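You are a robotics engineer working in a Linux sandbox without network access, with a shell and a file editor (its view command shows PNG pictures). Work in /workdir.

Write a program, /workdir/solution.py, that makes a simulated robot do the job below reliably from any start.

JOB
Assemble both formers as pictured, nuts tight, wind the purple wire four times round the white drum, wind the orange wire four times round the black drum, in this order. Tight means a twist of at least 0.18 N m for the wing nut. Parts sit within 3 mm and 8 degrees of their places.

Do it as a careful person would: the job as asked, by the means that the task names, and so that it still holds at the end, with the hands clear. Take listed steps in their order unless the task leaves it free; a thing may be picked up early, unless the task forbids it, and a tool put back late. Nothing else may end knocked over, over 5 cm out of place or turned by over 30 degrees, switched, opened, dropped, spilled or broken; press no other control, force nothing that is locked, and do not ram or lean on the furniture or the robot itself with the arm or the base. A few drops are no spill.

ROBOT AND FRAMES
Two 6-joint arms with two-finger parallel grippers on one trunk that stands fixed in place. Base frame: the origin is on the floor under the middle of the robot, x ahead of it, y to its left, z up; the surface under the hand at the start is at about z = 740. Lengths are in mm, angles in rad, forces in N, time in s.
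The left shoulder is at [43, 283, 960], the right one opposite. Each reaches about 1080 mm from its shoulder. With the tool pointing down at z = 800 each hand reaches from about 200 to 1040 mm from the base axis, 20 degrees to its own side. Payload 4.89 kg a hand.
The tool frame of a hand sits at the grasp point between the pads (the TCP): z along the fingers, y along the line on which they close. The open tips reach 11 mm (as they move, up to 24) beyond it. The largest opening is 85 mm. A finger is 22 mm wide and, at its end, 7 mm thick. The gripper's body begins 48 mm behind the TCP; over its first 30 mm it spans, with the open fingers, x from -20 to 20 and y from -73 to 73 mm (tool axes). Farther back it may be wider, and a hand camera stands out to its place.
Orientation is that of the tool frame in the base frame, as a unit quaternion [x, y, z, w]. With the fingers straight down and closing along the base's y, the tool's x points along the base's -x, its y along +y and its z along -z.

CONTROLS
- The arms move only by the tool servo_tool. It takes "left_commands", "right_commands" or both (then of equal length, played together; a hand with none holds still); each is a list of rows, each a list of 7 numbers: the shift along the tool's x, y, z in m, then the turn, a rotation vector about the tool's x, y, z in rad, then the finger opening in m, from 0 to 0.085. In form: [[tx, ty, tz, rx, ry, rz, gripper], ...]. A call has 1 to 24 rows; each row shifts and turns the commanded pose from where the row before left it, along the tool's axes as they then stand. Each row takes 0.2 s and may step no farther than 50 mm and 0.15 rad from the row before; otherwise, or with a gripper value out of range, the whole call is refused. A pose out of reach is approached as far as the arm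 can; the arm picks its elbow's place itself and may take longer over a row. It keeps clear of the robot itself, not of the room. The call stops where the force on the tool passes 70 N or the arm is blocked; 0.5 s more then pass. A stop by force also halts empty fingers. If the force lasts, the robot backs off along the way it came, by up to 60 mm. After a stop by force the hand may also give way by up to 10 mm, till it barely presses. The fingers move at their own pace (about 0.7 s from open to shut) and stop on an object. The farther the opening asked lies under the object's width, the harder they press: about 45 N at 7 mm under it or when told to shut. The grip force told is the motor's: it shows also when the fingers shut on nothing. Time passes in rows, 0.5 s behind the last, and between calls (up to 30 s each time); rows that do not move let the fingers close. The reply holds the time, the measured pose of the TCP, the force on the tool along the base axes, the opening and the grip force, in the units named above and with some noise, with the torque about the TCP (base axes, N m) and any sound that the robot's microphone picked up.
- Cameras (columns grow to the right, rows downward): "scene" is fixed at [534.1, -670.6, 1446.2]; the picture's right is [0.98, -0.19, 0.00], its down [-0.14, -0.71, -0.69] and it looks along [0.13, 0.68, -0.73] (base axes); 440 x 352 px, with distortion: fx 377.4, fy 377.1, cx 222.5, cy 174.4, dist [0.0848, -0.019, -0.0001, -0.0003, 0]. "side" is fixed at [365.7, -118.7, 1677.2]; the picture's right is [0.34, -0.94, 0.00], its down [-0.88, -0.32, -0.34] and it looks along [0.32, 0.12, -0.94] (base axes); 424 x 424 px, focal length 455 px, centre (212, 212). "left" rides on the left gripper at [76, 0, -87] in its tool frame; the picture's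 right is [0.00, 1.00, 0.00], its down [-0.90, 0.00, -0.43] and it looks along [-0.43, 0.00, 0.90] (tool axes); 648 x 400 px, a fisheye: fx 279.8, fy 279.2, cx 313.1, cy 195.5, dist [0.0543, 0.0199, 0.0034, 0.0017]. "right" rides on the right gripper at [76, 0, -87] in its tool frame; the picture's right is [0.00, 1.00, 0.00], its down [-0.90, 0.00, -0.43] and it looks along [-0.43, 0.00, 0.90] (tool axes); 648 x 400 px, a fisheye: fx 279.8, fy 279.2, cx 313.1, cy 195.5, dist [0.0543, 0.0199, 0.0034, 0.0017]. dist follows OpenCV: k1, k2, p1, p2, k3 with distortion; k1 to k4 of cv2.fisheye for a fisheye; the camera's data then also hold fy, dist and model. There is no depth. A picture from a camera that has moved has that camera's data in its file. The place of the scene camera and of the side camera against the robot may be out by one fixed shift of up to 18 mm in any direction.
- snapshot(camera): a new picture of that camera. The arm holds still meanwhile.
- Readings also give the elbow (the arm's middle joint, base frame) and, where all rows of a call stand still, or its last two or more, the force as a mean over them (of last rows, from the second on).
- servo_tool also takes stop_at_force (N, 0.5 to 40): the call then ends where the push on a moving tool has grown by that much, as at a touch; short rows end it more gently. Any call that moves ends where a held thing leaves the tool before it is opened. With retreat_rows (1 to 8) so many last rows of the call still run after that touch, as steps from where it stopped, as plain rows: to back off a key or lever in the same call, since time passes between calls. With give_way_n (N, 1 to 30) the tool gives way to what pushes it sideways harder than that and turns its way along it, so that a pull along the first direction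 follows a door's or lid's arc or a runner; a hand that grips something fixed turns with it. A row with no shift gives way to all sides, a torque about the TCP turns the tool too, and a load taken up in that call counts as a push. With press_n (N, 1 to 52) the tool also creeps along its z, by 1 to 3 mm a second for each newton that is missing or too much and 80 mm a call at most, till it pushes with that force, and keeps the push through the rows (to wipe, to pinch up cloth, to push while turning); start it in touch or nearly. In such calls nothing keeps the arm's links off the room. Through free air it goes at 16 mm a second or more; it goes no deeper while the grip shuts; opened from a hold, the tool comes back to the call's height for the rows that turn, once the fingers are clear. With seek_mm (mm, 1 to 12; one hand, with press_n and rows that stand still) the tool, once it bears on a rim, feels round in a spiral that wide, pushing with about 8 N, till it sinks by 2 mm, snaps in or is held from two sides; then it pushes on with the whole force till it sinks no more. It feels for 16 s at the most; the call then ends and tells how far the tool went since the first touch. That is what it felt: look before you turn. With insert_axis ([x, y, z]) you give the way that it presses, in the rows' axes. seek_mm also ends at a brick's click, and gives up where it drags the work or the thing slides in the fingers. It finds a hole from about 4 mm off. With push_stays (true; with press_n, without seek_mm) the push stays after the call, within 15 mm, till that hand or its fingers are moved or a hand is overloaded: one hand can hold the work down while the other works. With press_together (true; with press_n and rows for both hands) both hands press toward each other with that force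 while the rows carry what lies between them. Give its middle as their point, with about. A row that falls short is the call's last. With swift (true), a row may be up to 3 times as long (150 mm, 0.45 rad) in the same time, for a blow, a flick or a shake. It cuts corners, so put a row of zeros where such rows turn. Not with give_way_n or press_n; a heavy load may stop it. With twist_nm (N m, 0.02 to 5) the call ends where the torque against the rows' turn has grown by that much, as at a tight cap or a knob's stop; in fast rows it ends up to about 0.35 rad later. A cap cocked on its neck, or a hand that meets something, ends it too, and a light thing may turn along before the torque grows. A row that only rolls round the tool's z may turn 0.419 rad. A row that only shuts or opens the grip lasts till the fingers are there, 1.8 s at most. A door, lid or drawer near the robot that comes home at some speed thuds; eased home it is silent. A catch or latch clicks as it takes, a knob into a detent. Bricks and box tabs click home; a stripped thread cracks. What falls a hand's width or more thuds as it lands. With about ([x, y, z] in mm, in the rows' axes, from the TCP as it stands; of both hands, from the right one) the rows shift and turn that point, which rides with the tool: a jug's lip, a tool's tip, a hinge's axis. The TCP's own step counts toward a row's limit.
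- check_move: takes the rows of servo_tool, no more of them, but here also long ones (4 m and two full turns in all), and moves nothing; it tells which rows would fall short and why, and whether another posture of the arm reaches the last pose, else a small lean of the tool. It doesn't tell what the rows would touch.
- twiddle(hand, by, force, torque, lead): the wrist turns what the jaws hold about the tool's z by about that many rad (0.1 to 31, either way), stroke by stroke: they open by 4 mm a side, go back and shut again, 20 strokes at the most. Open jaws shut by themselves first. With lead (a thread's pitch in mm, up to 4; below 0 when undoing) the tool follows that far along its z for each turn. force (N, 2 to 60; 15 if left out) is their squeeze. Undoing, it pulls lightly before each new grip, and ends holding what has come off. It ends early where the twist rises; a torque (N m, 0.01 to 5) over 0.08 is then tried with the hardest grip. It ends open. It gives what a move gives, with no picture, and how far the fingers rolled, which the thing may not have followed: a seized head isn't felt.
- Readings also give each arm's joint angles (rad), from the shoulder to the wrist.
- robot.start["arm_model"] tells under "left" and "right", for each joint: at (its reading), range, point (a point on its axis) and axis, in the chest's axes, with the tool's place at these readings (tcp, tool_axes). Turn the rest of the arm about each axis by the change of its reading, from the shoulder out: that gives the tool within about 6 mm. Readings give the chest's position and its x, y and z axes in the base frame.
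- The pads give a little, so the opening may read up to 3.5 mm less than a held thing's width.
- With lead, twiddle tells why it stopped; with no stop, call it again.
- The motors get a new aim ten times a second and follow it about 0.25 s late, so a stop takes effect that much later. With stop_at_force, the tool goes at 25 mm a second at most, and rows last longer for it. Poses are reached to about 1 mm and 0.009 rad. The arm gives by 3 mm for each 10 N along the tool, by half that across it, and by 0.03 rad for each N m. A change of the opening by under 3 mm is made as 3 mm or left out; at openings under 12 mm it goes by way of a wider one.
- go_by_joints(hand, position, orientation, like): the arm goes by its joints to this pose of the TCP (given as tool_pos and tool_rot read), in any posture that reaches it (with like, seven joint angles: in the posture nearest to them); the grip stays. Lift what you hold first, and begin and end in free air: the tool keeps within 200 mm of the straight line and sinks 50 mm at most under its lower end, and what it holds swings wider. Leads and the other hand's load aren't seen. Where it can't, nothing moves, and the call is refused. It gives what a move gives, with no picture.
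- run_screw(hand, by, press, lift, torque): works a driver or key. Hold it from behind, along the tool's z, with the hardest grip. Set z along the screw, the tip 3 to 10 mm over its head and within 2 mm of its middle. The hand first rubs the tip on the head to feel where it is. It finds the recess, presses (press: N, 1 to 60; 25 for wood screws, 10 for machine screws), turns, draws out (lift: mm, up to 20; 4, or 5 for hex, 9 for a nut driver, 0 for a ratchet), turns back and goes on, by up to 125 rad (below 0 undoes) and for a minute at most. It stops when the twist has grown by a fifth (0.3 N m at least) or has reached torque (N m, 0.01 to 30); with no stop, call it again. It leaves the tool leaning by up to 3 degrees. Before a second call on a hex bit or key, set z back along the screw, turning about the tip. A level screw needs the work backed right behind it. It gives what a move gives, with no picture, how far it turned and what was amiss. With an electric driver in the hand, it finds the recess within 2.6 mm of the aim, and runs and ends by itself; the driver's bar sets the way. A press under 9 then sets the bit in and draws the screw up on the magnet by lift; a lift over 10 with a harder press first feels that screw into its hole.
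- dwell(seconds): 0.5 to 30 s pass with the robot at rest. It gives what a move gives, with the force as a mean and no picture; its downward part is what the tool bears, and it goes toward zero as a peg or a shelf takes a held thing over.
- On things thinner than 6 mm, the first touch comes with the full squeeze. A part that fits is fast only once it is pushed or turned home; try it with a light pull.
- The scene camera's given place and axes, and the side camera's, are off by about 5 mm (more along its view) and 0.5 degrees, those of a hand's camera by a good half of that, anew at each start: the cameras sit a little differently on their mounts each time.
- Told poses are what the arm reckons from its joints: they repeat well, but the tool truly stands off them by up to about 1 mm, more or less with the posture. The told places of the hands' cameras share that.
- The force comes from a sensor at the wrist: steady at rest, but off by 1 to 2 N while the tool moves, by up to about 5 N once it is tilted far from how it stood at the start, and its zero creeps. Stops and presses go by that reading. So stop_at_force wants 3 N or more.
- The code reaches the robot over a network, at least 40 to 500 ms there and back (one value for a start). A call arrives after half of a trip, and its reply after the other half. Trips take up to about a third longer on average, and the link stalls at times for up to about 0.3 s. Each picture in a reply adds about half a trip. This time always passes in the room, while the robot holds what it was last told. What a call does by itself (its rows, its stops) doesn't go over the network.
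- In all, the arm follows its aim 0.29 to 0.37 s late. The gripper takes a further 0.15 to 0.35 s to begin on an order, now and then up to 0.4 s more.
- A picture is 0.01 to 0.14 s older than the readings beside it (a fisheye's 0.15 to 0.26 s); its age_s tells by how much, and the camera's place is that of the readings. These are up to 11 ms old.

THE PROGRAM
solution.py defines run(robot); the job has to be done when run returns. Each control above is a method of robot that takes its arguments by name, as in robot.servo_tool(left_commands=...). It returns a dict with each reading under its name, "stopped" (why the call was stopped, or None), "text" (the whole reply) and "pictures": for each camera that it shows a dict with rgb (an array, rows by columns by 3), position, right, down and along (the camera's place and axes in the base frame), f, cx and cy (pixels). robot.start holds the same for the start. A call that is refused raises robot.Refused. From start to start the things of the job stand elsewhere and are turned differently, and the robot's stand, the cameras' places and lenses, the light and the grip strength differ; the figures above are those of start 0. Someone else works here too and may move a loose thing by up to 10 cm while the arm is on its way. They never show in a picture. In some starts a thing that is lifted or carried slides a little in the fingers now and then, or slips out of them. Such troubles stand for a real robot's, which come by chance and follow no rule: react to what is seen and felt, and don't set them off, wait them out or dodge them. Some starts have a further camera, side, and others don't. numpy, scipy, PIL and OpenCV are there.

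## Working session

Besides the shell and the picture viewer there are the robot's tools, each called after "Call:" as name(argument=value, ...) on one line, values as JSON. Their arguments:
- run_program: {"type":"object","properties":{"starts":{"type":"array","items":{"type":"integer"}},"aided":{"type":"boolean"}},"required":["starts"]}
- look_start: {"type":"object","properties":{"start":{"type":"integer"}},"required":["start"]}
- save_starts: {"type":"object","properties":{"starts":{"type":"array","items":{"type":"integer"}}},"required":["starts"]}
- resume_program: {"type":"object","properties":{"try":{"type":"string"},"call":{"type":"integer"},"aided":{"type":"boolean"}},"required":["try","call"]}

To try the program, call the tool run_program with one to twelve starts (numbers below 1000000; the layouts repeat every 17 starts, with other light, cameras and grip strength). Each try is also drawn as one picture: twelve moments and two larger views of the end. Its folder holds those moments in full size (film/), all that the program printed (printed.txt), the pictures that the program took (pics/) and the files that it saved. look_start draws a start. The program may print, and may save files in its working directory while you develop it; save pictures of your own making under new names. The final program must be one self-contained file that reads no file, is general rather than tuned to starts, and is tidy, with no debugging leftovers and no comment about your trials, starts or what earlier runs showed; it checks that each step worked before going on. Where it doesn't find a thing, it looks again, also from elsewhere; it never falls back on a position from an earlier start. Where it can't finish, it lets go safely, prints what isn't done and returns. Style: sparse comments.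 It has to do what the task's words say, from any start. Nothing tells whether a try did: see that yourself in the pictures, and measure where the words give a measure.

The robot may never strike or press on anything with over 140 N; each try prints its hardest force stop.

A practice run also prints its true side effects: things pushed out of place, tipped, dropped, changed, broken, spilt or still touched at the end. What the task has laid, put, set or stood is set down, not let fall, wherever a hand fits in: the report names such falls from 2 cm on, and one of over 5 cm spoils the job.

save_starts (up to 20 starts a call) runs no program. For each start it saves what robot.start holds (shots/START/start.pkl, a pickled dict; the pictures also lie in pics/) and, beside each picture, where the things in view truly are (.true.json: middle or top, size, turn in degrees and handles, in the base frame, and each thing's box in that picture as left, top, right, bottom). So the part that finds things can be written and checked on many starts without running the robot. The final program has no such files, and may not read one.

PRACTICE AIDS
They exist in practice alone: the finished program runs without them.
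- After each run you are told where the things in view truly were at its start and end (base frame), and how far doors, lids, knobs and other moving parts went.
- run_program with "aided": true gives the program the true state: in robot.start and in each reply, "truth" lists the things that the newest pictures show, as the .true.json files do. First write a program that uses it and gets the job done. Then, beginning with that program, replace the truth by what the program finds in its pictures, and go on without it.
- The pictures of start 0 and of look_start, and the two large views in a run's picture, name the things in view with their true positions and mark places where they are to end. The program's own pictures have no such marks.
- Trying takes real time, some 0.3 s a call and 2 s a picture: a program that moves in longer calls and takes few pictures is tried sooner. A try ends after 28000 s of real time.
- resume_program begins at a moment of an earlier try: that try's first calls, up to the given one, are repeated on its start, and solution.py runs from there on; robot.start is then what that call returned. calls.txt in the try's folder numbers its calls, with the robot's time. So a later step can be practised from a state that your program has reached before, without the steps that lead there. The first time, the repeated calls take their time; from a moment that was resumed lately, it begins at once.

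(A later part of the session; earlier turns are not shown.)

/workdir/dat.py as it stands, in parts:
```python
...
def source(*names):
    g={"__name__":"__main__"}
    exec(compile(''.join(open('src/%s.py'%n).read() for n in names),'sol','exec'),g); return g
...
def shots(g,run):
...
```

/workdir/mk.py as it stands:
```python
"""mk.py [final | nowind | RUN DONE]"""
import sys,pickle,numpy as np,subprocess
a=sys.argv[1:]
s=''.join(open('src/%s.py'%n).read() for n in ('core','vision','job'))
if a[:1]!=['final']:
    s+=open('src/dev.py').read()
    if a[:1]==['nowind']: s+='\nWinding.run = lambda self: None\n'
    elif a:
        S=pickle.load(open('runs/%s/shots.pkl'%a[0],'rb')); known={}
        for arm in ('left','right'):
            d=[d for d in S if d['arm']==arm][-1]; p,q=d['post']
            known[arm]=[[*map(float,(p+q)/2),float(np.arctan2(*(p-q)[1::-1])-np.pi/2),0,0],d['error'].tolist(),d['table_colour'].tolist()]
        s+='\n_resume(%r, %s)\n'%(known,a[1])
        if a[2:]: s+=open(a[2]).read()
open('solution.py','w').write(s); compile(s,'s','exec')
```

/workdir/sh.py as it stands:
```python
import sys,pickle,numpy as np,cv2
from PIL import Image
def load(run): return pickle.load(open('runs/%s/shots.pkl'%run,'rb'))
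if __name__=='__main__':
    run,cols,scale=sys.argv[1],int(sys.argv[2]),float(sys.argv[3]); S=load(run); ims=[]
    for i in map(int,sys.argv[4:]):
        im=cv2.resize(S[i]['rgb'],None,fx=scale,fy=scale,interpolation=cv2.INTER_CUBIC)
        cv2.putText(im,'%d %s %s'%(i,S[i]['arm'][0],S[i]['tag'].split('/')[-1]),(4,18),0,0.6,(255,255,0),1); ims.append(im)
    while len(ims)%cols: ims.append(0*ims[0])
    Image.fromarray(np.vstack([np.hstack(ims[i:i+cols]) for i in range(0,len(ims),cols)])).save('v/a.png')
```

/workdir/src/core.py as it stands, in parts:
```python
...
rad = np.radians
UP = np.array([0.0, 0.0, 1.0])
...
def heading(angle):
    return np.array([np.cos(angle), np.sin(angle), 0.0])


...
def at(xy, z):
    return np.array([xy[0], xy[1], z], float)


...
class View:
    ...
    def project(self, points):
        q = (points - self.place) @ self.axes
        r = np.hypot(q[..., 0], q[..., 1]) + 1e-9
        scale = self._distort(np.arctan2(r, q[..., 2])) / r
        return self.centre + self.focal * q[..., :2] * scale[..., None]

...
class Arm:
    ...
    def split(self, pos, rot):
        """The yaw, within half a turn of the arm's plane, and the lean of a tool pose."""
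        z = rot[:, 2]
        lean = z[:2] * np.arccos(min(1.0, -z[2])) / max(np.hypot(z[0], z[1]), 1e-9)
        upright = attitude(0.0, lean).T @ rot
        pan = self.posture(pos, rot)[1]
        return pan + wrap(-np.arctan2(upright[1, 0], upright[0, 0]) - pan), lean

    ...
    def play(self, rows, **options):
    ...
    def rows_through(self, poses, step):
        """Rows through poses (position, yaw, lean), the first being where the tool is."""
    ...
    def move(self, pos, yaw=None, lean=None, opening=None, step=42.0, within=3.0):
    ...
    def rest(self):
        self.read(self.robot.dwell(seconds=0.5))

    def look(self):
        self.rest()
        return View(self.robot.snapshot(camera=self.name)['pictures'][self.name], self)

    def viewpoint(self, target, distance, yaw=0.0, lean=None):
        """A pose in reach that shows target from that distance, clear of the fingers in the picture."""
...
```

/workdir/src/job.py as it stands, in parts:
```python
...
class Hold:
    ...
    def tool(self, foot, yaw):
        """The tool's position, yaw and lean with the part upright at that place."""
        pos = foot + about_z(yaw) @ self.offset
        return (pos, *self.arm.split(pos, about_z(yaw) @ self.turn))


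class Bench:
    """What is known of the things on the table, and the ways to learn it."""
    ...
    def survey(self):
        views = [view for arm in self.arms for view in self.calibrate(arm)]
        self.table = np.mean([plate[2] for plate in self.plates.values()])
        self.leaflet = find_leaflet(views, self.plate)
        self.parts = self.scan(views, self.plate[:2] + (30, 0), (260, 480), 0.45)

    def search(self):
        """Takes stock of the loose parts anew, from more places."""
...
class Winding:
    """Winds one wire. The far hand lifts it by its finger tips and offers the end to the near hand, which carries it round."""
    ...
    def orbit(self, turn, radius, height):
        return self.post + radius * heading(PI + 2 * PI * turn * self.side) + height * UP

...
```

View /workdir/start0/pics/000_scene.png

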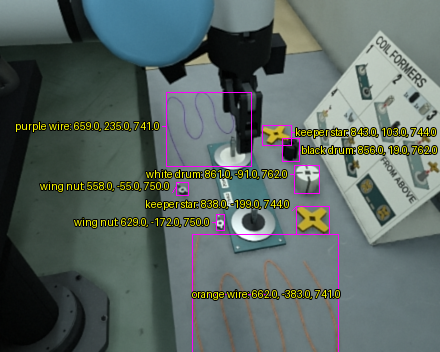

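```bash
cd /workdir && ls runs | tail -30; ls runs/029_start0; tail -60 runs/029_start0/log.txt | cut -c1-200; cat runs/031_start0/log.txt | cut -c1-200
```

```text
021_start0
022_start18
022_start19
022_start21
022_start23
023_start17
023_start20
023_start22
023_start24
023_start25
023_start26
023_start27
023_start28
023_start29
023_start30
023_start31
023_start32
024_start0
024_start18
025_start0
025_start18
026_start0
026_start19
026_start21
026_start23
027_start0
028_start0
029_start0
030_start0
031_start0
calls.txt
film
film.png
log.txt
pics
printed.txt
shots.pkl
solution.py
 621.6        picture 0
 621.6     > line_near(view, [572.78  35.08 739.93], [260, 400])
 621.6     < line_near = arr(717, 3)[573.21  35.67 740.83]
 621.6   < find_end = arr(717, 3)[573.21  35.67 740.83]
 621.6   > hand_over(arr(717, 3)[573.21  35.67 740.83])
 621.6     > pinch(right, arr(717, 3)[573.21  35.67 740.83])
 625.3          #4 l servo10  -> [ 429.1  429.4 1020.1] gap 85.2 F [0.2 1.  0.6] tz 0.01  
 629.1          #5 r servo14  -> [562.4  84.8 887.5] gap 85.2 F [ 0.1  0.4 -0.4] tz -0.02  
 630.2          #6 r servo1  -> [562.8  85.6 851. ] gap 85.2 F [0.1 0.7 0.2] tz 0.00  
 631.4          #7 r dwell  -> [562.9  85.3 850.9] gap 85.2 F [0.  0.6 0.4] tz -0.01  
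 631.4        picture 1
 631.4       > line_near(view, [573.21  35.67 740.83], [170, 170])
 631.4       < line_near = arr(89, 3)[571.95  35.34 740.83]
 633.6          #9 r servo2  -> [562.4  85.1 781.1] gap 13.9 F [ 0.1  0.7 -0.4] tz -0.01  
 635.1          #10 r servo3 {'stop_at_force': 5.0} -> [562.4  85.1 770. ] gap 13.9 F [ 0.5  0.6 -0.1] tz 0.01  
 637.6          #11 r servo12 {'stop_at_force': 3.0} -> [562.6  85.5 764. ] gap 13.9 F [0.2 0.3 0.7] tz 0.00 stopped in row 9 (right hand): the force on the tool changed by as muc 
 638.7          #12 r servo1  -> [562.6  85.5 763.9] gap 13.9 F [-0.2  0.1  2.8] tz -0.01  
 640.2          #13 r servo1  -> [562.4  85.7 763.7] gap 0.5 F [-1.   0.   4.6] tz 0.01  
 645.7          #14 r servo23  -> [549.3 -25.7 846.9] gap 0.0 F [-0.6  0.7 -0.2] tz -0.03  
 646.9          #15 r dwell  -> [549.3 -25.4 847.3] gap 0.0 F [-0.7  0.7 -0.5] tz -0.02  
 646.9        picture 2
 650.2          #17 l servo11  -> [471.5 170.7 904. ] gap 30.0 F [-1.9  1.2 -0.2] tz 0.14  
 651.9          #18 l servo4  -> [511.9  67.2 835.5] gap 30.0 F [-1.   1.6  0.3] tz 0.05  
 653.0          #19 l dwell  -> [511.9  67.1 835.5] gap 30.0 F [-1.5  2.1  0.1] tz 0.08  
 653.0        picture 3
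 654.6          #21 l servo2  -> [533.5  14.2 829.3] gap 30.0 F [-0.8  2.  -0.7] tz -0.01  
 655.8          #22 l dwell  -> [533.9  14.  829.3] gap 30.0 F [-1.1  1.9 -0.8] tz 0.03  
 655.8        picture 4
 657.7          #24 l servo1  -> [534.   14.  829.3] gap 0.0 F [-1.7  1.3 -0.1] tz 0.12  
 659.2          #25 r servo1  -> [549.5 -25.4 847.3] gap 24.7 F [-0.2  0.3  0. ] tz -0.03  
 660.5          #26 r servo2  -> [549.4 -25.4 926.8] gap 24.7 F [-0.3  0.3 -0.2] tz -0.03  
 663.5          #27 r servo11  -> [ 429.9 -429.2 1022.5] gap 24.7 F [-0.1  0.8 -0.6] tz -0.02  
 664.7          #28 r dwell  -> [ 430.1 -429.3 1022.5] gap 24.7 F [ 0.   1.  -0.5] tz -0.03  
 664.7        picture 5
 664.7   > carry_round()
 668.4          #30 l servo13  -> [605.2  -0.3 803.4] gap 0.0 F [-0.3  1.3  1.1] tz 0.04  
 669.5          #31 l servo1  -> [604.5  -0.1 804.4] gap 0.0 F [-0.6  1.2  1.3] tz 0.04  
 670.7          #32 l dwell  -> [604.6  -0.1 804.3] gap 0.0 F [-0.4  1.1  1.1] tz 0.04  
 670.7        picture 6
 673.7          #34 l servo8  -> [733.2 -55.1 803.5] gap 0.0 F [-0.4  0.9 -0.1] tz 0.05  
 676.1          #35 l servo8  -> [791.   68.  803.6] gap 0.0 F [-0.9  1.2  1. ] tz 0.02  
 677.3          #36 l dwell  -> [790.9  67.9 803.7] gap 0.0 F [-0.6  1.5  0.7] tz 0.01  
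 677.3        picture 7
 680.1          #38 l servo8  -> [668.1 125.3 804.1] gap 0.0 F [0.7 1.1 1. ] tz 0.03  
 682.5          #39 l servo8  -> [611.    2.5 804. ] gap 0.0 F [-0.3  1.   0. ] tz 0.03  
 685.0          #40 l servo8  -> [733.8 -55.1 803.4] gap 0.0 F [-0.3  0.4  0.4] tz -0.01  
 687.5          #41 l servo8  -> [791.3  68.1 803.5] gap 0.0 F [0.  1.  0.6] tz 0.04  
 688.6          #42 l dwell  -> [791.2  67.8 803.7] gap 0.0 F [-0.6  1.1  0.9] tz 0.03  
 688.6        picture 8
 691.3          #44 l servo8  -> [668.3 124.3 804.4] gap 0.0 F [ 1.8 -1.8  0.6] tz 0.01  
 693.8          #45 l servo8  -> [616.6   7.9 804.4] gap 0.0 F [13.5 10.3  0.3] tz 0.12  
 696.3          #46 l servo8  -> [731.9 -51.9 802.7] gap 0.0 F [-6.4  7.9  0.8] tz 0.08  
 698.8          #47 l servo8  -> [789.   66.  803.4] gap 0.0 F [-5.2 -2.8  1.1] tz 0.01  
 699.9          #48 l dwell  -> [790.7  67.2 803.7] gap 0.0 F [-2.2 -0.4  1.2] tz 0.02  
 699.9        picture 9
 702.7          #50 l servo8  -> [675.8 115.5 807.4] gap 0.0 F [ 23.5 -28.8  -1.7] tz 0.02  
 702.7   ! carry_round: Trouble('the purple wire caught on something')
 702.7 ! run: Trouble('the purple wire caught on something')
 704.5          #51 l servo4  -> [677.5 106.  861.2] gap 0.0 F [ 13.3 -15.8 -16.1] tz -0.04 stopped in row 4 (left hand): the force on the tool passed its limit a 
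 706.1          #52 l servo11  -> [670.1 113.6 860.5] gap 0.0 F [ 15.7 -18.  -14.9] tz -0.03 stopped in row 3 (left hand): the force on the tool passed its limit a 
 707.5          #1 r servo19  -> [743.5 -10.9 979.6] gap 85.2 F [ 0.8  0.3 -0.6] tz 0.03  
 710.1          #2 r servo4  -> [742.4 -10.4 873.3] gap 85.2 F [ 0.9  0.4 -0.6] tz 0.13  
 711.3          #3 r dwell  -> [742.4 -10.4 873.4] gap 85.2 F [ 1.   0.2 -0.5] tz 0.11  
 711.3        picture 0
 714.1          #5 l servo8  -> [791.3  69.5 802.6] gap 0.0 F [-1.3  8.  -0.8] tz -0.19  
 715.2          #6 l dwell  -> [791.6  69.4 802.4] gap 0.0 F [-0.5  7.6 -1.2] tz -0.12  
 715.2        picture 1
 717.3          #8 r servo4  -> [785.8 -70.2 932.8] gap 85.2 F [-0.1  0.1 -0.1] tz 0.01  right hand out of reach, approached as far as the arm can: row 4 (row 4: joint 3 at its end (1 is at the should
```

```bash
cd /workdir && ls v | head -50; ls runs; cat start0/pics/000_scene.json | head -50; cat runs/019_start0/printed.txt | cut -c1-200 | head -80
```

```text
a.png
b.png
c.png
m_left.png
m_right.png
m_scene.png
m_side.png
002_start0
003_start0
004_start0
005_start0
006_start0
007_start0
008_start0
009_start0
010_start0
011_start0
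012_start0
013_start0
014_start0
015_start0
016_start0
017_start0
018_start0
019_start0
020_start0
021_start0
022_start18
022_start19
022_start21
022_start23
023_start17
023_start20
023_start22
023_start24
023_start25
023_start26
023_start27
023_start28
023_start29
023_start30
023_start31
023_start32
024_start0
024_start18
025_start0
025_start18
026_start0
026_start19
026_start21
026_start23
027_start0
028_start0
029_start0
030_start0
031_start0
{"position": [534.1, -670.6, 1446.2], "right": [0.982, -0.1888, 0.0], "down": [-0.137, -0.7127, -0.6879], "along": [0.1299, 0.6755, -0.7258], "f": 377.4, "cx": 222.5, "cy": 174.4, "fy": 377.1, "dist": [0.0848, -0.019, -0.0001, -0.0003, 0], "model": "radial", "age_s": 0.105}c 2.88 t 277.5 wall 6 [634.9, 106.2, 804.0] yaw -20.0 [5.4, -1.7, -0.3] [-0.23, -0.04, 0.02] 0.0 44.0  []
c 3.00 t 279.2 wall 12 [606.5, 37.4, 803.8] yaw -19.9 [7.0, 3.0, -0.3] [-0.04, -0.1, 0.04] 0.0 43.7  []
c 3.12 t 281.2 wall 21 [634.2, -31.2, 802.2] yaw -19.7 [2.9, 7.7, -0.5] [0.13, -0.1, 0.12] 0.0 44.7  []
c 3.25 t 282.9 wall 26 [702.7, -59.9, 800.5] yaw -19.7 [-2.8, 8.9, -1.1] [0.11, 0.14, 0.11] 0.0 43.8  []
c 3.38 t 284.9 wall 36 [772.4, -33.4, 800.5] yaw -20.0 [-5.4, 3.4, -0.9] [-0.1, -0.03, 0.02] 0.0 44.2  []
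c 3.50 t 286.5 wall 43 [801.5, 34.7, 802.1] yaw -20.2 [-7.9, -1.4, -0.4] [-0.12, 0.14, 0.0] 0.0 44.2  []
c 3.62 t 288.4 wall 51 [773.2, 104.6, 803.4] yaw -20.0 [-3.3, -5.8, -0.5] [-0.13, 0.11, -0.02] 0.0 44.5  []
c 3.75 t 290.1 wall 58 [704.5, 134.0, 804.6] yaw -20.0 [1.1, -4.7, -0.4] [-0.22, -0.04, -0.01] 0.0 43.9  []
c 3.88 t 292.1 wall 68 [635.2, 105.7, 805.1] yaw -20.0 [5.9, -2.8, -0.7] [-0.11, -0.03, 0.01] 0.0 44.0  []
c 4.00 t 294.0 wall 76 [606.4, 37.5, 803.9] yaw -19.9 [6.9, 2.7, -0.6] [-0.04, -0.02, 0.02] 0.0 43.6  []
c 4.12 t 295.9 wall 86 [634.6, -30.8, 802.2] yaw -19.7 [2.7, 8.0, -1.0] [0.13, -0.15, 0.1] 0.0 44.2  []
c 4.25 t 297.6 wall 94 [702.8, -59.8, 800.9] yaw -19.7 [-4.4, 9.4, -0.4] [0.18, 0.0, 0.1] 0.0 44.2  []
```

```bash
cd /workdir && ls shots | head -30; ls shots/0/pics shots/0 2>/dev/null; cat shots/0/pics/*scene*.true.json 2>/dev/null | python -c "
import json,sys
d=json.load(sys.stdin)
for t in (d if isinstance(d,list) else d.get('things',d)): print(t)
" | cut -c1-700
```

```text
0
1
10
11
12
13
14
15
16
2
3
4
5
6
7
8
9
shots/0:
pics
start.pkl

shots/0/pics:
000_left.json
000_left.png
000_left.true.json
000_right.json
000_right.png
000_right.true.json
000_scene.json
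000_scene.png
000_scene.true.json
000_side.json
000_side.png
000_side.true.json
{'name': 'white drum', 'centre': [861.0, -91.0, 762.0], 'size': [54.0, 54.0, 45.0], 'yaw': 79.0, 'tilt': 0, 'foot_top_z': [740.0, 785.0], 'box': [294, 165, 319, 193]}
{'name': 'keeper star', 'centre': [843.0, 103.0, 744.0], 'size': [69.0, 69.0, 9.0], 'yaw': -88.0, 'tilt': 0, 'foot_top_z': [740.0, 749.0], 'box': [262, 125, 291, 145]}
{'name': 'black drum', 'centre': [856.0, 19.0, 762.0], 'size': [42.0, 42.0, 45.0], 'yaw': -75.0, 'tilt': 0, 'foot_top_z': [740.0, 785.0], 'box': [282, 138, 299, 161]}
{'name': 'keeper star', 'centre': [838.0, -199.0, 744.0], 'size': [69.0, 69.0, 9.0], 'yaw': 164.0, 'tilt': 0, 'foot_top_z': [740.0, 749.0], 'box': [296, 206, 329, 234]}
{'name': 'wing nut', 'centre': [629.0, -172.0, 750.0], 'size': [40.0, 18.0, 20.0], 'yaw': 90.0, 'tilt': 0, 'foot_top_z': [740.0, 760.0], 'box': [216, 214, 224, 230]}
{'name': 'wing nut', 'centre': [558.0, -55.0, 750.0], 'size': [40.0, 18.0, 20.0], 'yaw': 122.0, 'tilt': 0, 'foot_top_z': [740.0, 760.0], 'box': [176, 182, 188, 195]}
{'name': 'purple wire', 'centre': [659.0, 235.0, 741.0], 'corners': [[783.0, 155.0, 741.0], [770.0, 340.0, 741.0], [566.0, 346.0, 741.0], [573.0, 35.0, 741.0]], 'top_z': 741.0, 'box': [166, 92, 251, 166]}
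{'name': 'orange wire', 'centre': [662.0, -383.0, 741.0], 'corners': [[784.0, -295.0, 741.0], [577.0, -185.0, 741.0], [564.0, -479.0, 741.0], [761.0, -493.0, 741.0]], 'top_z': 741.0, 'box': [192, 234, 338, 354]}
```

```bash
cd /workdir && ls pics | head; for r in 002 003 004 005 006; do echo $r; ls runs/${r}_start0/pics | head -12 | tr '\n' ' '; echo; done; sed -n 1,200p runs/018_start0/solution.py | tail -75; cat runs/018_start0/printed.txt | cut -c1-160
```

```text
002
000_left.json 000_left.png 000_right.json 000_right.png 000_scene.json 000_scene.png 000_side.json 000_side.png 007_left.json 007_left.png 
003
000_left.json 000_left.png 000_right.json 000_right.png 000_scene.json 000_scene.png 000_side.json 000_side.png 007_left.json 007_left.png 010_left.json 010_left.png 
004
000_left.json 000_left.png 000_right.json 000_right.png 000_scene.json 000_scene.png 000_side.json 000_side.png 042_left.json 042_left.png 045_left.json 045_left.png 
005
000_left.json 000_left.png 000_right.json 000_right.png 000_scene.json 000_scene.png 000_side.json 000_side.png 006_left.json 006_left.png 008_left.json 008_left.png 
006
000_left.json 000_left.png 000_right.json 000_right.png 000_scene.json 000_scene.png 000_side.json 000_side.png 011_left.json 011_left.png 015_left.json 015_left.png 
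        s.p[h], s.R[h] = p, R
        if g is not None: s.g[h] = g
        off = np.linalg.norm(np.array(s.last[h+'_tool_pos'])-p)
        if s.last['stopped']: s.sync(h)
        elif off > 4:
            print('OFF', p, [l for l in s.last['text'].split('\n') if 'reach' in l]); s.sync(h)
            if again: return s.go(h, p, R, g, step, turn, again-1, **kw)
        return s.last
    def sync(s, h):
        s.p[h] = np.array(s.last[h+'_tool_pos'], float)
        s.R[h] = Rot.from_quat(s.last[h+'_tool_rot']).as_matrix()

import time
class T(Bot):
    def __init__(s, robot):
        Bot.__init__(s, robot); s.t0=time.time()
    def snap(s,*hs):
        for h in hs: r=s.r.snapshot(camera=h)
        return r
    def rep(s, n, h='left'):
        r=s.last; print(n, 't',r['time_s'], 'wall %.0f'%(time.time()-s.t0), r[h+'_tool_pos'], 'yaw %.1f'%np.degrees(np.arctan2(*(Rot.from_quat(r[h+'_tool_rot']).as_matrix()[:2,1]*[-1,1]))), r[h+'_force'], r[h+'_ft_torque'], r[h+'_finger_gap'], r[h+'_finger_force'], (r['stopped'] or '')[:90], [l for l in r['text'].split('\n') if not l.startswith(('left_','right_','chest','time_s','left joints','right joints','stopped'))])
    def hold(s,h,g,n=1,**kw):
        s.last=s.r.servo_tool(**{h+'_commands':[[0,0,0,0,0,0,g/1000]]*n},**kw); s.g[h]=g
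        if kw: s.sync(h)
    def find(s,h,name,near):
        c=[t for t in s.snap(h)['truth'] if t['name']==name]
        return min(c,key=lambda t:np.hypot(t['centre'][0]-near[0],t['centre'][1]-near[1]))
d=np.radians
def wrap(a,m): return (a+m/2)%m-m/2
def look_at(cam, target, xdir):
    # tool pose whose camera is at cam and looks at target
    a=np.array(target,float)-cam; a/=np.linalg.norm(a)
    dn=-np.array(xdir,float); dn-=a*(dn@a); dn/=np.linalg.norm(dn); rt=np.cross(dn,a)
    C=np.array([[0,1,0],[-0.9023,0,-0.4311],[-0.4311,0,0.9023]]).T
    R=np.stack([rt,dn,a],1)@C.T
    return np.array(cam)-R@np.array([76.6,0,-86.6]), R
def path(b,h,ps,Rs=None,g=None,**kw):
    rows=[]
    for i,p in enumerate(ps):
        R=b.R[h] if Rs is None else Rs[i]
        rows+=b.rows(h,np.array(p,float),R,g,49,0.149); b.p[h]=np.array(p,float); b.R[h]=R
    for i in range(0,len(rows),24):
        b.last=b.r.servo_tool(**{h+'_commands':rows[i:i+24]},**kw)
        if b.last['stopped']: b.sync(h); break
SIDE={'left':1.0,'right':-1.0}
def tilted(psi,beta):
    return Rot.from_euler('z',psi).as_matrix()@Rot.from_euler('y',-beta).as_matrix()@down(0)
def arm(h,p,R):
    # stretch of the arm (mm) and the angle of its last joint
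    m=SIDE[h]; w=np.array(p,float)-242*R[:,2]-[60,420*m,960]
    r=np.hypot(w[0],w[1]); pan=np.arctan2(w[1],w[0])+m*np.arcsin(min(1,134.1/r))
    u=np.array([np.cos(pan),np.sin(pan),0]); n=np.array([-u[1],u[0],0])
    a5=np.cross(R[:,2],n); a5/=np.linalg.norm(a5)
    w4=w-100*a5
    q6=m*np.arctan2(-(a5@R[:,1]),-(a5@R[:,0]))
    return np.hypot(w4@u,w4[2]),q6,pan
def run(robot):
    b = T(robot); h='left'; o='right'; b.g[h]=0
    L=np.array([703.3,34.6]); ZF=754
    b.hold(h,50); b.go(h,b.p[h]+[0,0,40])
    G=np.array([565.3,86.4]); u=np.array([-0.149,0.989,0]); psi=np.arctan2(u[1],u[0])
    W=np.array([550,0,825.]); pw=d(-30); v=np.array([np.cos(pw),np.sin(pw),0]); Rh=tilted(pw,d(62))
    b.go(h,[450,250,950],tilted(pw,d(50)),g=30)
    b.go(o,[*G,875],down(psi),g=20)
    b.go(o,[*G,768],g=14); b.go(o,[*G,762],step=1,stop_at_force=3); b.rep('touch',o); b.go(o,b.p[o]-[0,0,1.5]); b.hold(o,0); b.rep('grip',o)
    b.go(o,[575,40,790],down(d(60)),step=20); b.go(o,W+[0,0,23],down(pw),step=20); b.rep('shown',o)
    b.go(h,W-100*v+[0,0,10],Rh); b.snap(h); b.go(h,W-42*v+[0,0,4]); b.snap(h); b.hold(h,0); b.rep('clamp'); b.hold(o,25); b.go(o,b.p[o]+[0,0,80]); b.snap(h)
    b.go(o,[560,-300,980]); b.go(o,*look_at([560,-290,900],[700,35,790],[-1,-.3,0])); 
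    r=100; z=780+24
    b.go(h,[580,0,850],down(d(-20))); b.go(h,[603,0,z]); b.rep('lift'); b.snap(h,o)
    for k in range(1,12):
        a=np.pi+np.pi/2*(k-1+np.arange(1,9)/8); a=a[a>np.pi+0.35]
        path(b,h,[[L[0]+r*np.cos(t),L[1]+r*np.sin(t),z] for t in a]); b.rep('c %.2f'%(k/4)); b.snap(o)
        if b.last['stopped'] or np.linalg.norm(b.last['left_force'][:2])>14: break
    b.snap(h)
touch t 218.4 wall 16 [564.9, 86.6, 764.0] yaw 98.6 [0.0, 0.3, 0.6] [-0.03, -0.01, 0.0] 13.9 0.0 stopped in row 6 (right hand): the force on the tool changed by
grip t 221.6 wall 23 [565.0, 86.7, 763.7] yaw 98.6 [-0.3, 0.2, 3.0] [-0.08, -0.03, 0.02] 0.5 45.2  []
shown t 226.7 wall 42 [550.1, 0.3, 847.4] yaw -29.7 [-0.2, 0.3, -0.6] [0.0, -0.01, 0.01] 0.0 45.0  []
clamp t 232.3 wall 72 [517.3, 19.2, 827.7] yaw -29.5 [0.2, -0.1, -2.0] [-0.1, -0.22, -0.05] 0.0 43.4  []
OFF [580.   0. 850.] []
lift t 245.4 wall 118 [603.0, 0.2, 803.9] yaw -20.0 [-0.3, 0.8, 0.5] [-0.11, -0.06, 0.02] 0.0 43.2  []
c 0.25 t 248.2 wall 130 [702.2, -65.1, 803.8] yaw -20.1 [0.1, 0.5, 0.3] [-0.08, -0.01, 0.02] 0.0 43.9  []
c 0.50 t 251.0 wall 140 [803.0, 35.3, 803.4] yaw -20.1 [0.4, 0.3, 0.2] [-0.05, 0.03, 0.01] 0.0 44.0  []
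c 0.75 t 253.8 wall 151 [702.8, 135.4, 803.3] yaw -20.0 [0.9, 0.6, -0.4] [-0.1, 0.11, 0.02] 0.0 43.4  []
c 1.00 t 256.6 wall 161 [602.9, 34.7, 803.4] yaw -20.1 [0.8, 1.1, -0.4] [-0.17, 0.11, -0.01] 0.0 43.6  []
c 1.25 t 259.3 wall 173 [703.2, -65.0, 803.6] yaw -20.0 [0.3, 1.3, 0.0] [-0.16, 0.04, 0.02] 0.0 43.4  []
c 1.50 t 262.1 wall 184 [803.3, 35.2, 802.9] yaw -20.0 [0.7, 0.9, -0.1] [-0.15, 0.1, 0.01] 0.0 43.7  []
c 1.75 t 264.8 wall 195 [702.5, 134.3, 803.5] yaw -20.0 [0.0, -2.0, 0.0] [-0.13, -0.13, 0.0] 0.0 44.2  []
c 2.00 t 267.6 wall 208 [605.3, 36.5, 803.9] yaw -19.8 [6.4, 3.4, -0.9] [-0.15, -0.08, 0.04] 0.0 43.7  []
c 2.25 t 270.4 wall 223 [701.4, -61.1, 802.2] yaw -19.8 [-4.0, 9.3, 0.1] [0.07, -0.04, 0.12] 0.0 44.5  []
c 2.50 t 273.1 wall 236 [800.0, 33.4, 801.5] yaw -20.1 [-7.2, -0.8, -0.9] [-0.15, 0.05, 0.0] 0.0 43.9  []
c 2.75 t 275.8 wall 249 [702.8, 133.7, 803.3] yaw -20.2 [1.2, -3.8, 0.1] [-0.08, -0.02, 0.0] 0.0 44.2  []
```

```bash
cd /workdir && python sh.py 029_start0 2 1.0 5 6 7 8 9 4
```

```text
(no output)
```

View /workdir/v/a.png

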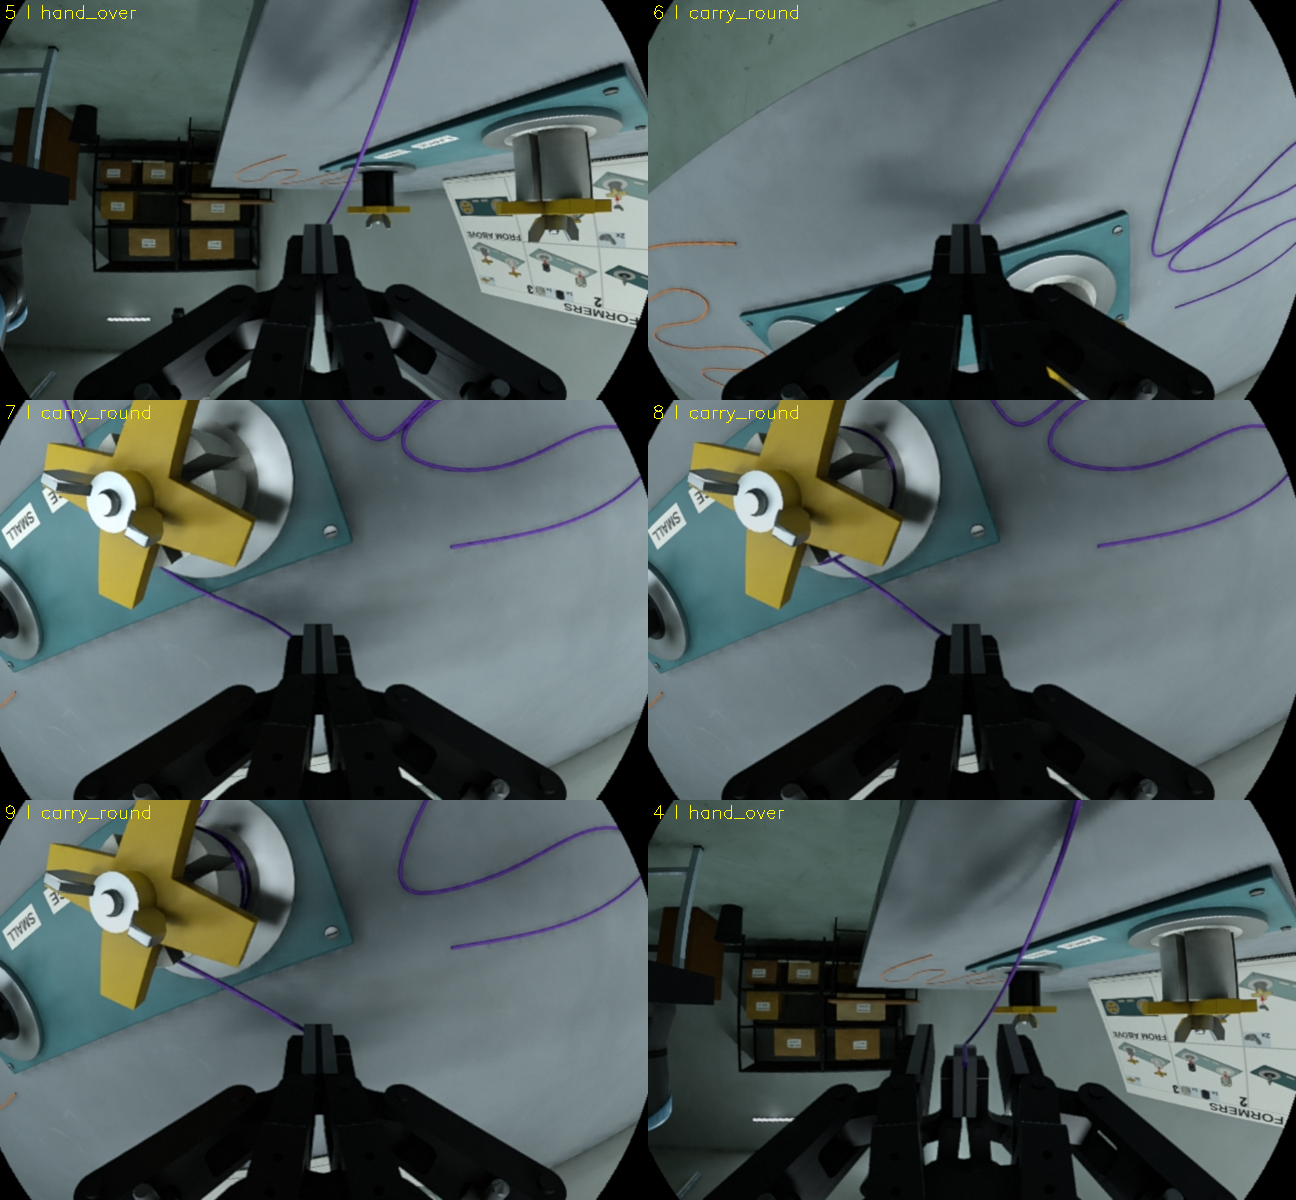

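```bash
cd /workdir && cat > x0.py <<'EOF'


class _Orb:
    def __init__(self, w, t, r, h, yaw):
        self.w, self.arm, self.s, self.yaw = w, w.winder, np.array([t, r, h], float), yaw

    def go(self, dt=0.0, r=None, h=None, n=4, **k):
        goal = np.array([self.s[0] + dt, self.s[1] if r is None else r, self.s[2] if h is None else h])
        poses = [(self.w.orbit(*(self.s + (goal - self.s) * f)), self.yaw, np.zeros(2)) for f in np.linspace(0, 1, n + 1)]
        ok = self.arm.play(self.arm.rows_through(poses, 49.0), **k)
        self.s = goal
        f = np.linalg.norm(self.arm.force)
        print('t %.3f r %.0f h %.0f  F %.1f %s' % (*self.s, f, self.arm.stopped[:40]), flush=True)
        return f


def _side_view(bench, arm, post, a, d=190, tilt=1.0):
    pose = arm.viewpoint(post + 35 * UP, d, a, tilt * heading(a)[:2])
    arm.move(at(pose[0], 980), pose[1], 0.5 * pose[2], 85.0, within=10); arm.move(*pose, 85.0, within=5)
    arm.look()
EOF
cat x0.py > x2.py; cat >> x2.py <<'EOF'


def _run(robot):
    bench = Bench(robot); bench.survey()
    w = Winding(bench, bench.formers[0]); arm = w.winder
    o = _Orb(w, 0.055 + 88 / 32, 96, 64, -rad(20))
    back = 0
    o.go(-1 / 8, n=4)
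    while o.s[0] < 3.6 and back < 5:
        if o.go(1 / 32, n=4) > 22:
            back += 1
            arm.rest(); print('rest', arm.force)
            o.go(-back / 8, n=4 * back)
    arm.look()
EOF
python mk.py 026_start0 6 x2.py
```

```text
(no output)
```

Call:
resume_program(try="029_start0", call=342, aided=true)

```text
start 0: the program ran to its end; ended at 756 s after 33 calls; force stops 0; side effects: purple wire is still touched; picture: runs/032_start0/film.png
truly, at the start (base frame, mm): white drum middle [861.0, -91.0, 762.0], turned 79.0 degrees; keeper star middle [843.0, 103.0, 744.0], turned -88.0 degrees; black drum middle [856.0, 19.0, 762.0], turned -75.0 degrees; keeper star middle [838.0, -199.0, 744.0], turned 164.0 degrees; wing nut middle [629.0, -172.0, 750.0], turned 90.0 degrees; wing nut middle [558.0, -55.0, 750.0], turned 122.0 degrees; purple wire middle [659.0, 235.0, 741.0]; orange wire middle [662.0, -383.0, 741.0]
truly, at the end (base frame, mm): white drum middle [703.0, 35.0, 776.0], turned 90.0 degrees; keeper star middle [703.0, 35.0, 803.0], turned -90.0 degrees; black drum middle [703.0, -185.0, 776.0], turned -90.0 degrees; keeper star middle [703.0, -185.0, 803.0], turned -180.0 degrees; wing nut middle [703.0, -185.0, 818.0], turned 70.0 degrees; wing nut middle [703.0, 35.0, 818.0], turned -143.0 degrees; purple wire middle [720.0, 108.0, 759.0]; orange wire middle [662.0, -383.0, 741.0]; former leaflet middle [1032.0, -75.0, 873.0], turned -90.0 degrees
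t 2.680 r 96 h 64  F 1.4 
t 2.711 r 96 h 64  F 2.0 
t 2.743 r 96 h 64  F 2.7 
t 2.774 r 96 h 64  F 3.2 
t 2.805 r 96 h 64  F 3.2 
t 2.836 r 96 h 64  F 3.5 
t 2.868 r 96 h 64  F 4.2 
t 2.899 r 96 h 64  F 4.3 
t 2.930 r 96 h 64  F 3.4 
t 2.961 r 96 h 64  F 4.2 
t 2.993 r 96 h 64  F 4.1 
t 3.024 r 96 h 64  F 4.1 
t 3.055 r 96 h 64  F 4.8 
t 3.086 r 96 h 64  F 5.0 
t 3.118 r 96 h 64  F 5.7 
t 3.149 r 96 h 64  F 6.0 
t 3.180 r 96 h 64  F 5.5 
t 3.211 r 96 h 64  F 5.8 
t 3.243 r 96 h 64  F 6.0 
t 3.274 r 96 h 64  F 6.3 
t 3.305 r 96 h 64  F 4.8 
t 3.336 r 96 h 64  F 5.0 
t 3.368 r 96 h 64  F 4.8 
t 3.399 r 96 h 64  F 5.3 
t 3.430 r 96 h 64  F 5.2 
t 3.461 r 96 h 64  F 5.3 
t 3.493 r 96 h 64  F 5.2 
t 3.524 r 96 h 64  F 5.4 
t 3.555 r 96 h 64  F 5.5 
t 3.586 r 96 h 64  F 5.2 
t 3.618 r 96 h 64  F 5.8 
ended at 756 s
```

```bash
cd /workdir && python sh.py 032_start0 1 1.6 0
```

```text
(no output)
```

View /workdir/v/a.png

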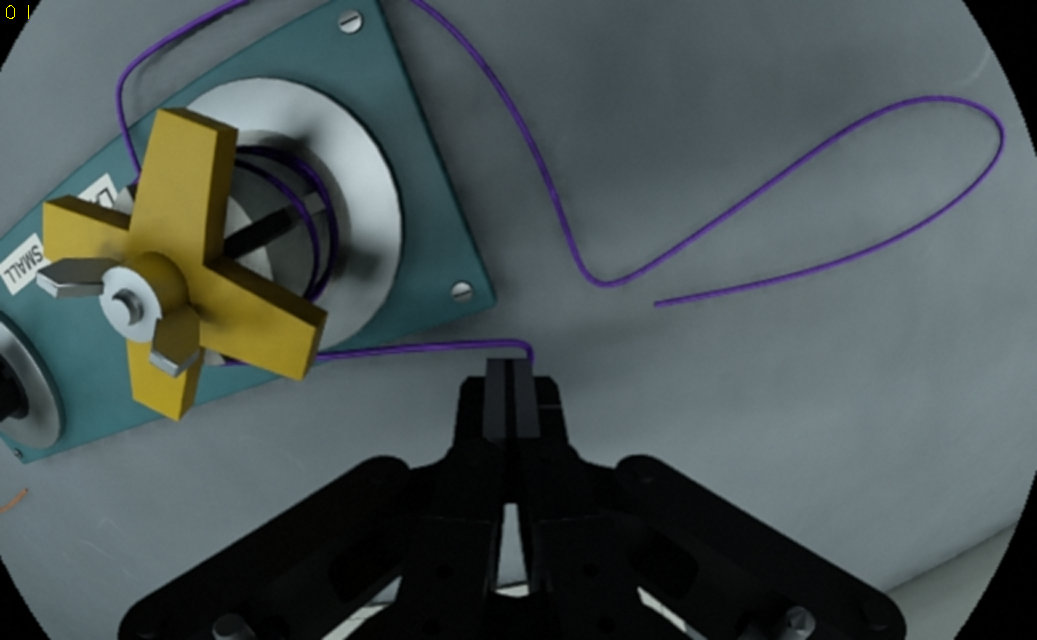

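View /workdir/runs/032_start0/film.png

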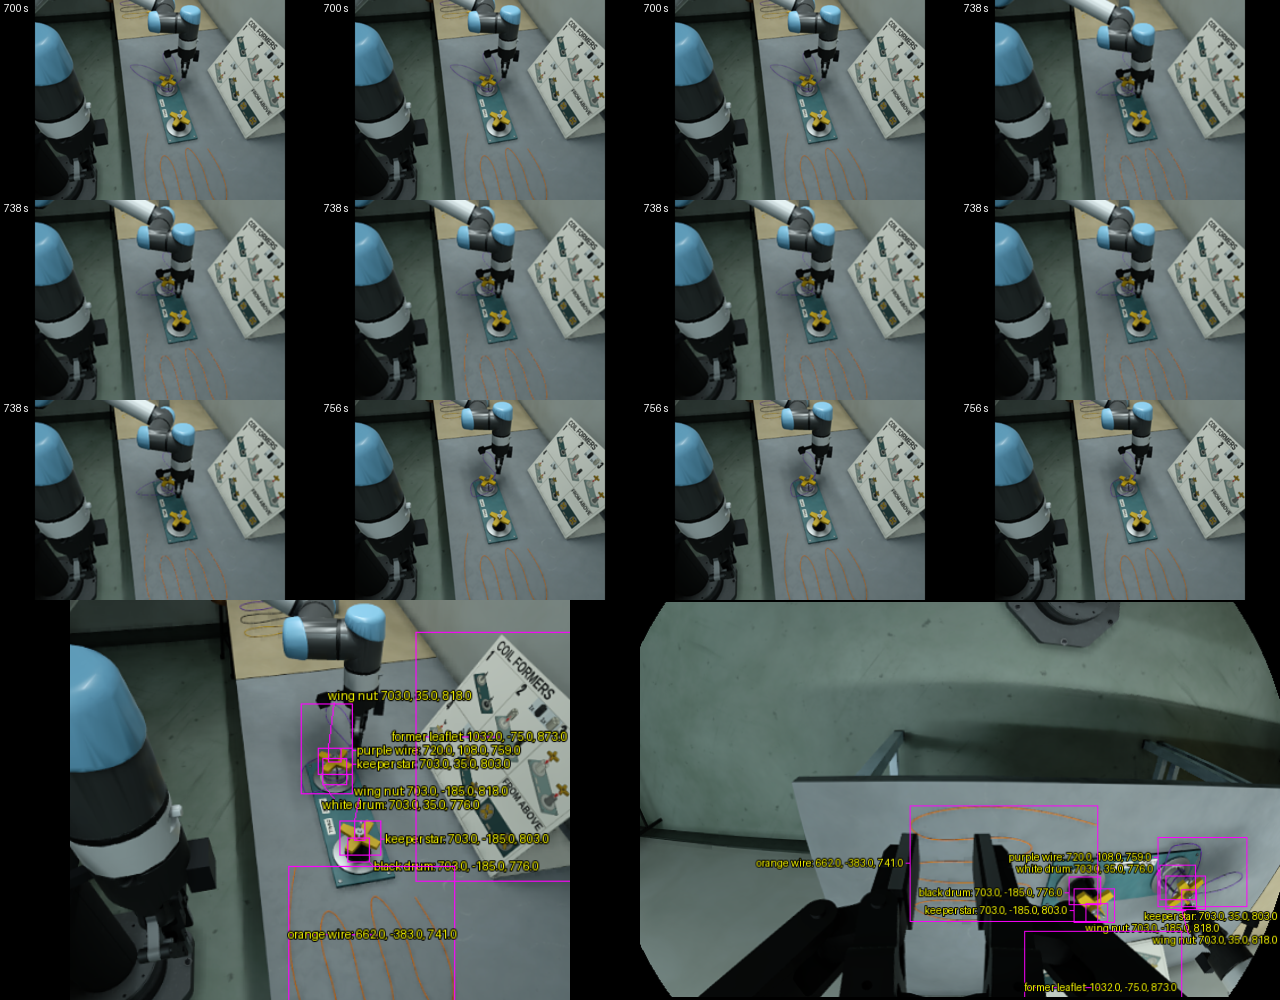

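```bash
cd /workdir && python - <<'EOF'
import re,numpy as np
for l in open('runs/032_start0/log.txt'):
    m=re.search(r'-> \[(.*?)\] gap (\S+) F \[(.*?)\]',l)
    if m:
        p=np.array(m[1].split(),float); d=p[:2]-[702.8,35.1]
        print('%.1f %.1f z %.1f'%(np.hypot(*d),np.degrees(np.arctan2(d[1],d[0])),p[2]),m[3],end=' | ')
EOF
python sh.py 029_start0 2 1.0 0 1 2 3
```

```text
95.1 66.1 z 804.4 -0.5  0.7  1.1 | 94.7 76.9 z 804.1  0.8 -1.8  0.1 | 94.8 88.1 z 804.8  0.  -2.5  0.9 | 95.6 99.0 z 804.3  1.6 -2.7  0.6 | 95.8 110.7 z 804.6  2.1 -2.3  0.7 | 95.7 121.2 z 805.0  2.9 -1.6  1.2 | 96.3 132.6 z 805.3  4.  -1.2  0.7 | 96.4 143.7 z 805.0  4.2 -0.6  0.3 | 96.7 154.6 z 805.1 2.9 0.8 1.5 | 96.3 165.5 z 804.2 3.7 1.5 1.4 | 96.1 176.5 z 804.9 3.3 2.3 0.9 | 96.3 -172.4 z 804.9 2.8 3.  0.1 | 96.1 -161.2 z 804.8 2.3 4.1 0.7 | 95.5 -150.2 z 804.0 2.3 4.4 0.7 | 95.0 -138.9 z 803.8 1.2 5.3 1.6 | 94.9 -127.9 z 803.6 0.7 5.7 1.9 | 94.3 -116.5 z 804.1 0.  5.3 1.4 | 94.1 -105.2 z 803.9 -0.7  5.6  1.3 | 94.0 -94.0 z 803.1 -2.2  5.4  1.2 | 94.1 -82.6 z 803.6 -2.3  5.6  1.8 | 93.8 -71.5 z 803.5 -2.4  4.   1.  | 93.6 -59.7 z 803.3 -3.4  3.5  1.1 | 93.1 -48.7 z 803.6 -3.8  2.3  1.9 | 93.4 -37.5 z 804.2 -4.6  2.1  1.5 | 93.5 -26.0 z 803.5 -4.8  1.   1.8 | 92.7 -15.1 z 803.8 -5.   0.2  1.7 | 92.5 -3.5 z 803.8 -4.8 -1.1  1.6 | 92.4 8.3 z 803.6 -4.3 -2.8  1.8 | 92.3 19.6 z 803.8 -4.4 -3.1  1.2 | 92.3 30.9 z 804.1 -3.3 -3.8  1.3 | 92.6 42.2 z 804.7 -2.  -5.2  1.6 | 93.9 42.5 z 804.4 -0.9 -2.4  1.1 | 
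```

View /workdir/v/a.png

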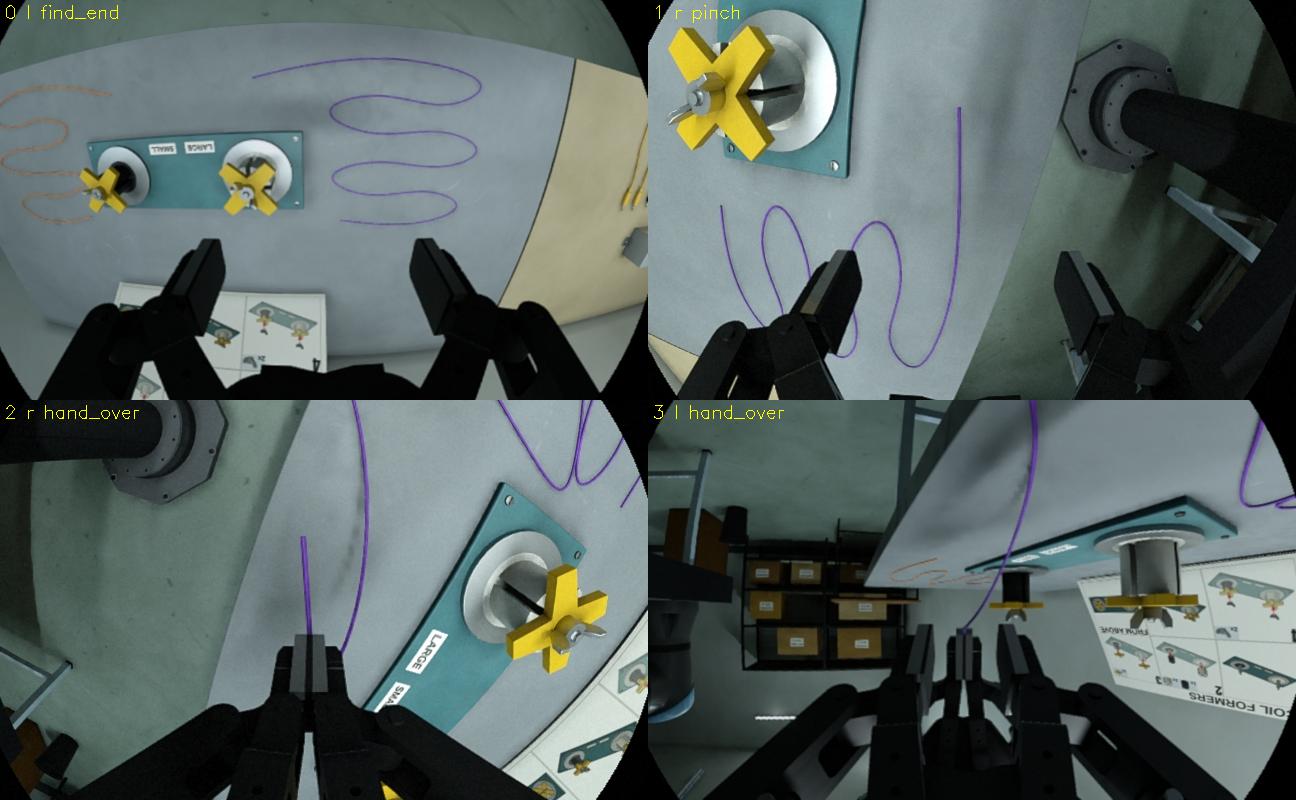

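```bash
cd /workdir && cat > t14.py <<'EOF'
from dat import *
g=source('core','vision','job'); UP=g['UP']
V=shots(g,'029_start0')+shots(g,'032_start0')
def tint(v,colour): return np.log(v.tone+10)@np.array(colour,np.float32)
for i,v in enumerate(V):
    t=cv2.GaussianBlur(tint(v,g['PURPLE']),(0,0),0.8)
    ridge=(t-cv2.morphologyEx(t,cv2.MORPH_OPEN,np.ones((15,15))))*v.clear
    tip=v.project(v.tcp+v.tool@[11,0,24])
    r,c=np.indices(t.shape); d=np.hypot(c-tip[0],r-tip[1])
    print(i,v.tag,v.gap,tip.round(),[round(float(ridge[(d>a)&(d<=a+6)].max()),2) for a in range(12,72,6)])
EOF
python t14.py
```

```text
0 run/find_end 85.2 [317. 220.] [0.01, 0.09, 0.16, 0.15, 0.19, 0.19, 0.18, 0.38, 0.39, 0.55]
1 run/hand_over/pinch 85.2 [308. 229.] [0.45, 0.45, 0.46, 0.46, 0.46, 0.46, 0.46, 0.46, 0.46, 0.46]
2 run/hand_over 0.0 [310. 230.] [0.63, 0.67, 0.68, 0.66, 0.66, 0.69, 0.64, 0.64, 0.64, 0.62]
3 run/hand_over 30.0 [317. 219.] [0.53, 0.29, 0.31, 0.36, 0.35, 0.33, 0.34, 0.39, 0.55, 0.51]
4 run/hand_over 30.0 [317. 220.] [0.35, 0.4, 0.44, 0.46, 0.47, 0.83, 0.43, 0.63, 0.67, 0.62]
5 run/hand_over 0.0 [318. 220.] [0.54, 0.51, 0.48, 0.49, 0.5, 0.45, 0.45, 0.46, 0.53, 0.59]
6 run/carry_round 0.0 [317. 221.] [0.51, 0.55, 0.57, 0.59, 0.58, 0.56, 0.53, 0.51, 0.51, 0.51]
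7 run/carry_round 0.0 [316. 220.] [0.01, 0.01, 0.01, 0.49, 0.49, 0.5, 0.51, 0.57, 0.57, 0.56]
8 run/carry_round 0.0 [316. 220.] [0.02, 0.02, 0.04, 0.57, 0.58, 0.59, 0.63, 0.64, 0.55, 0.57]
9 run/carry_round 0.0 [317. 220.] [0.01, 0.12, 0.59, 0.7, 0.71, 0.67, 0.6, 0.64, 0.65, 0.64]
10  0.0 [316. 221.] [0.72, 0.71, 0.68, 0.69, 0.68, 0.66, 0.7, 0.67, 0.68, 0.68]
```

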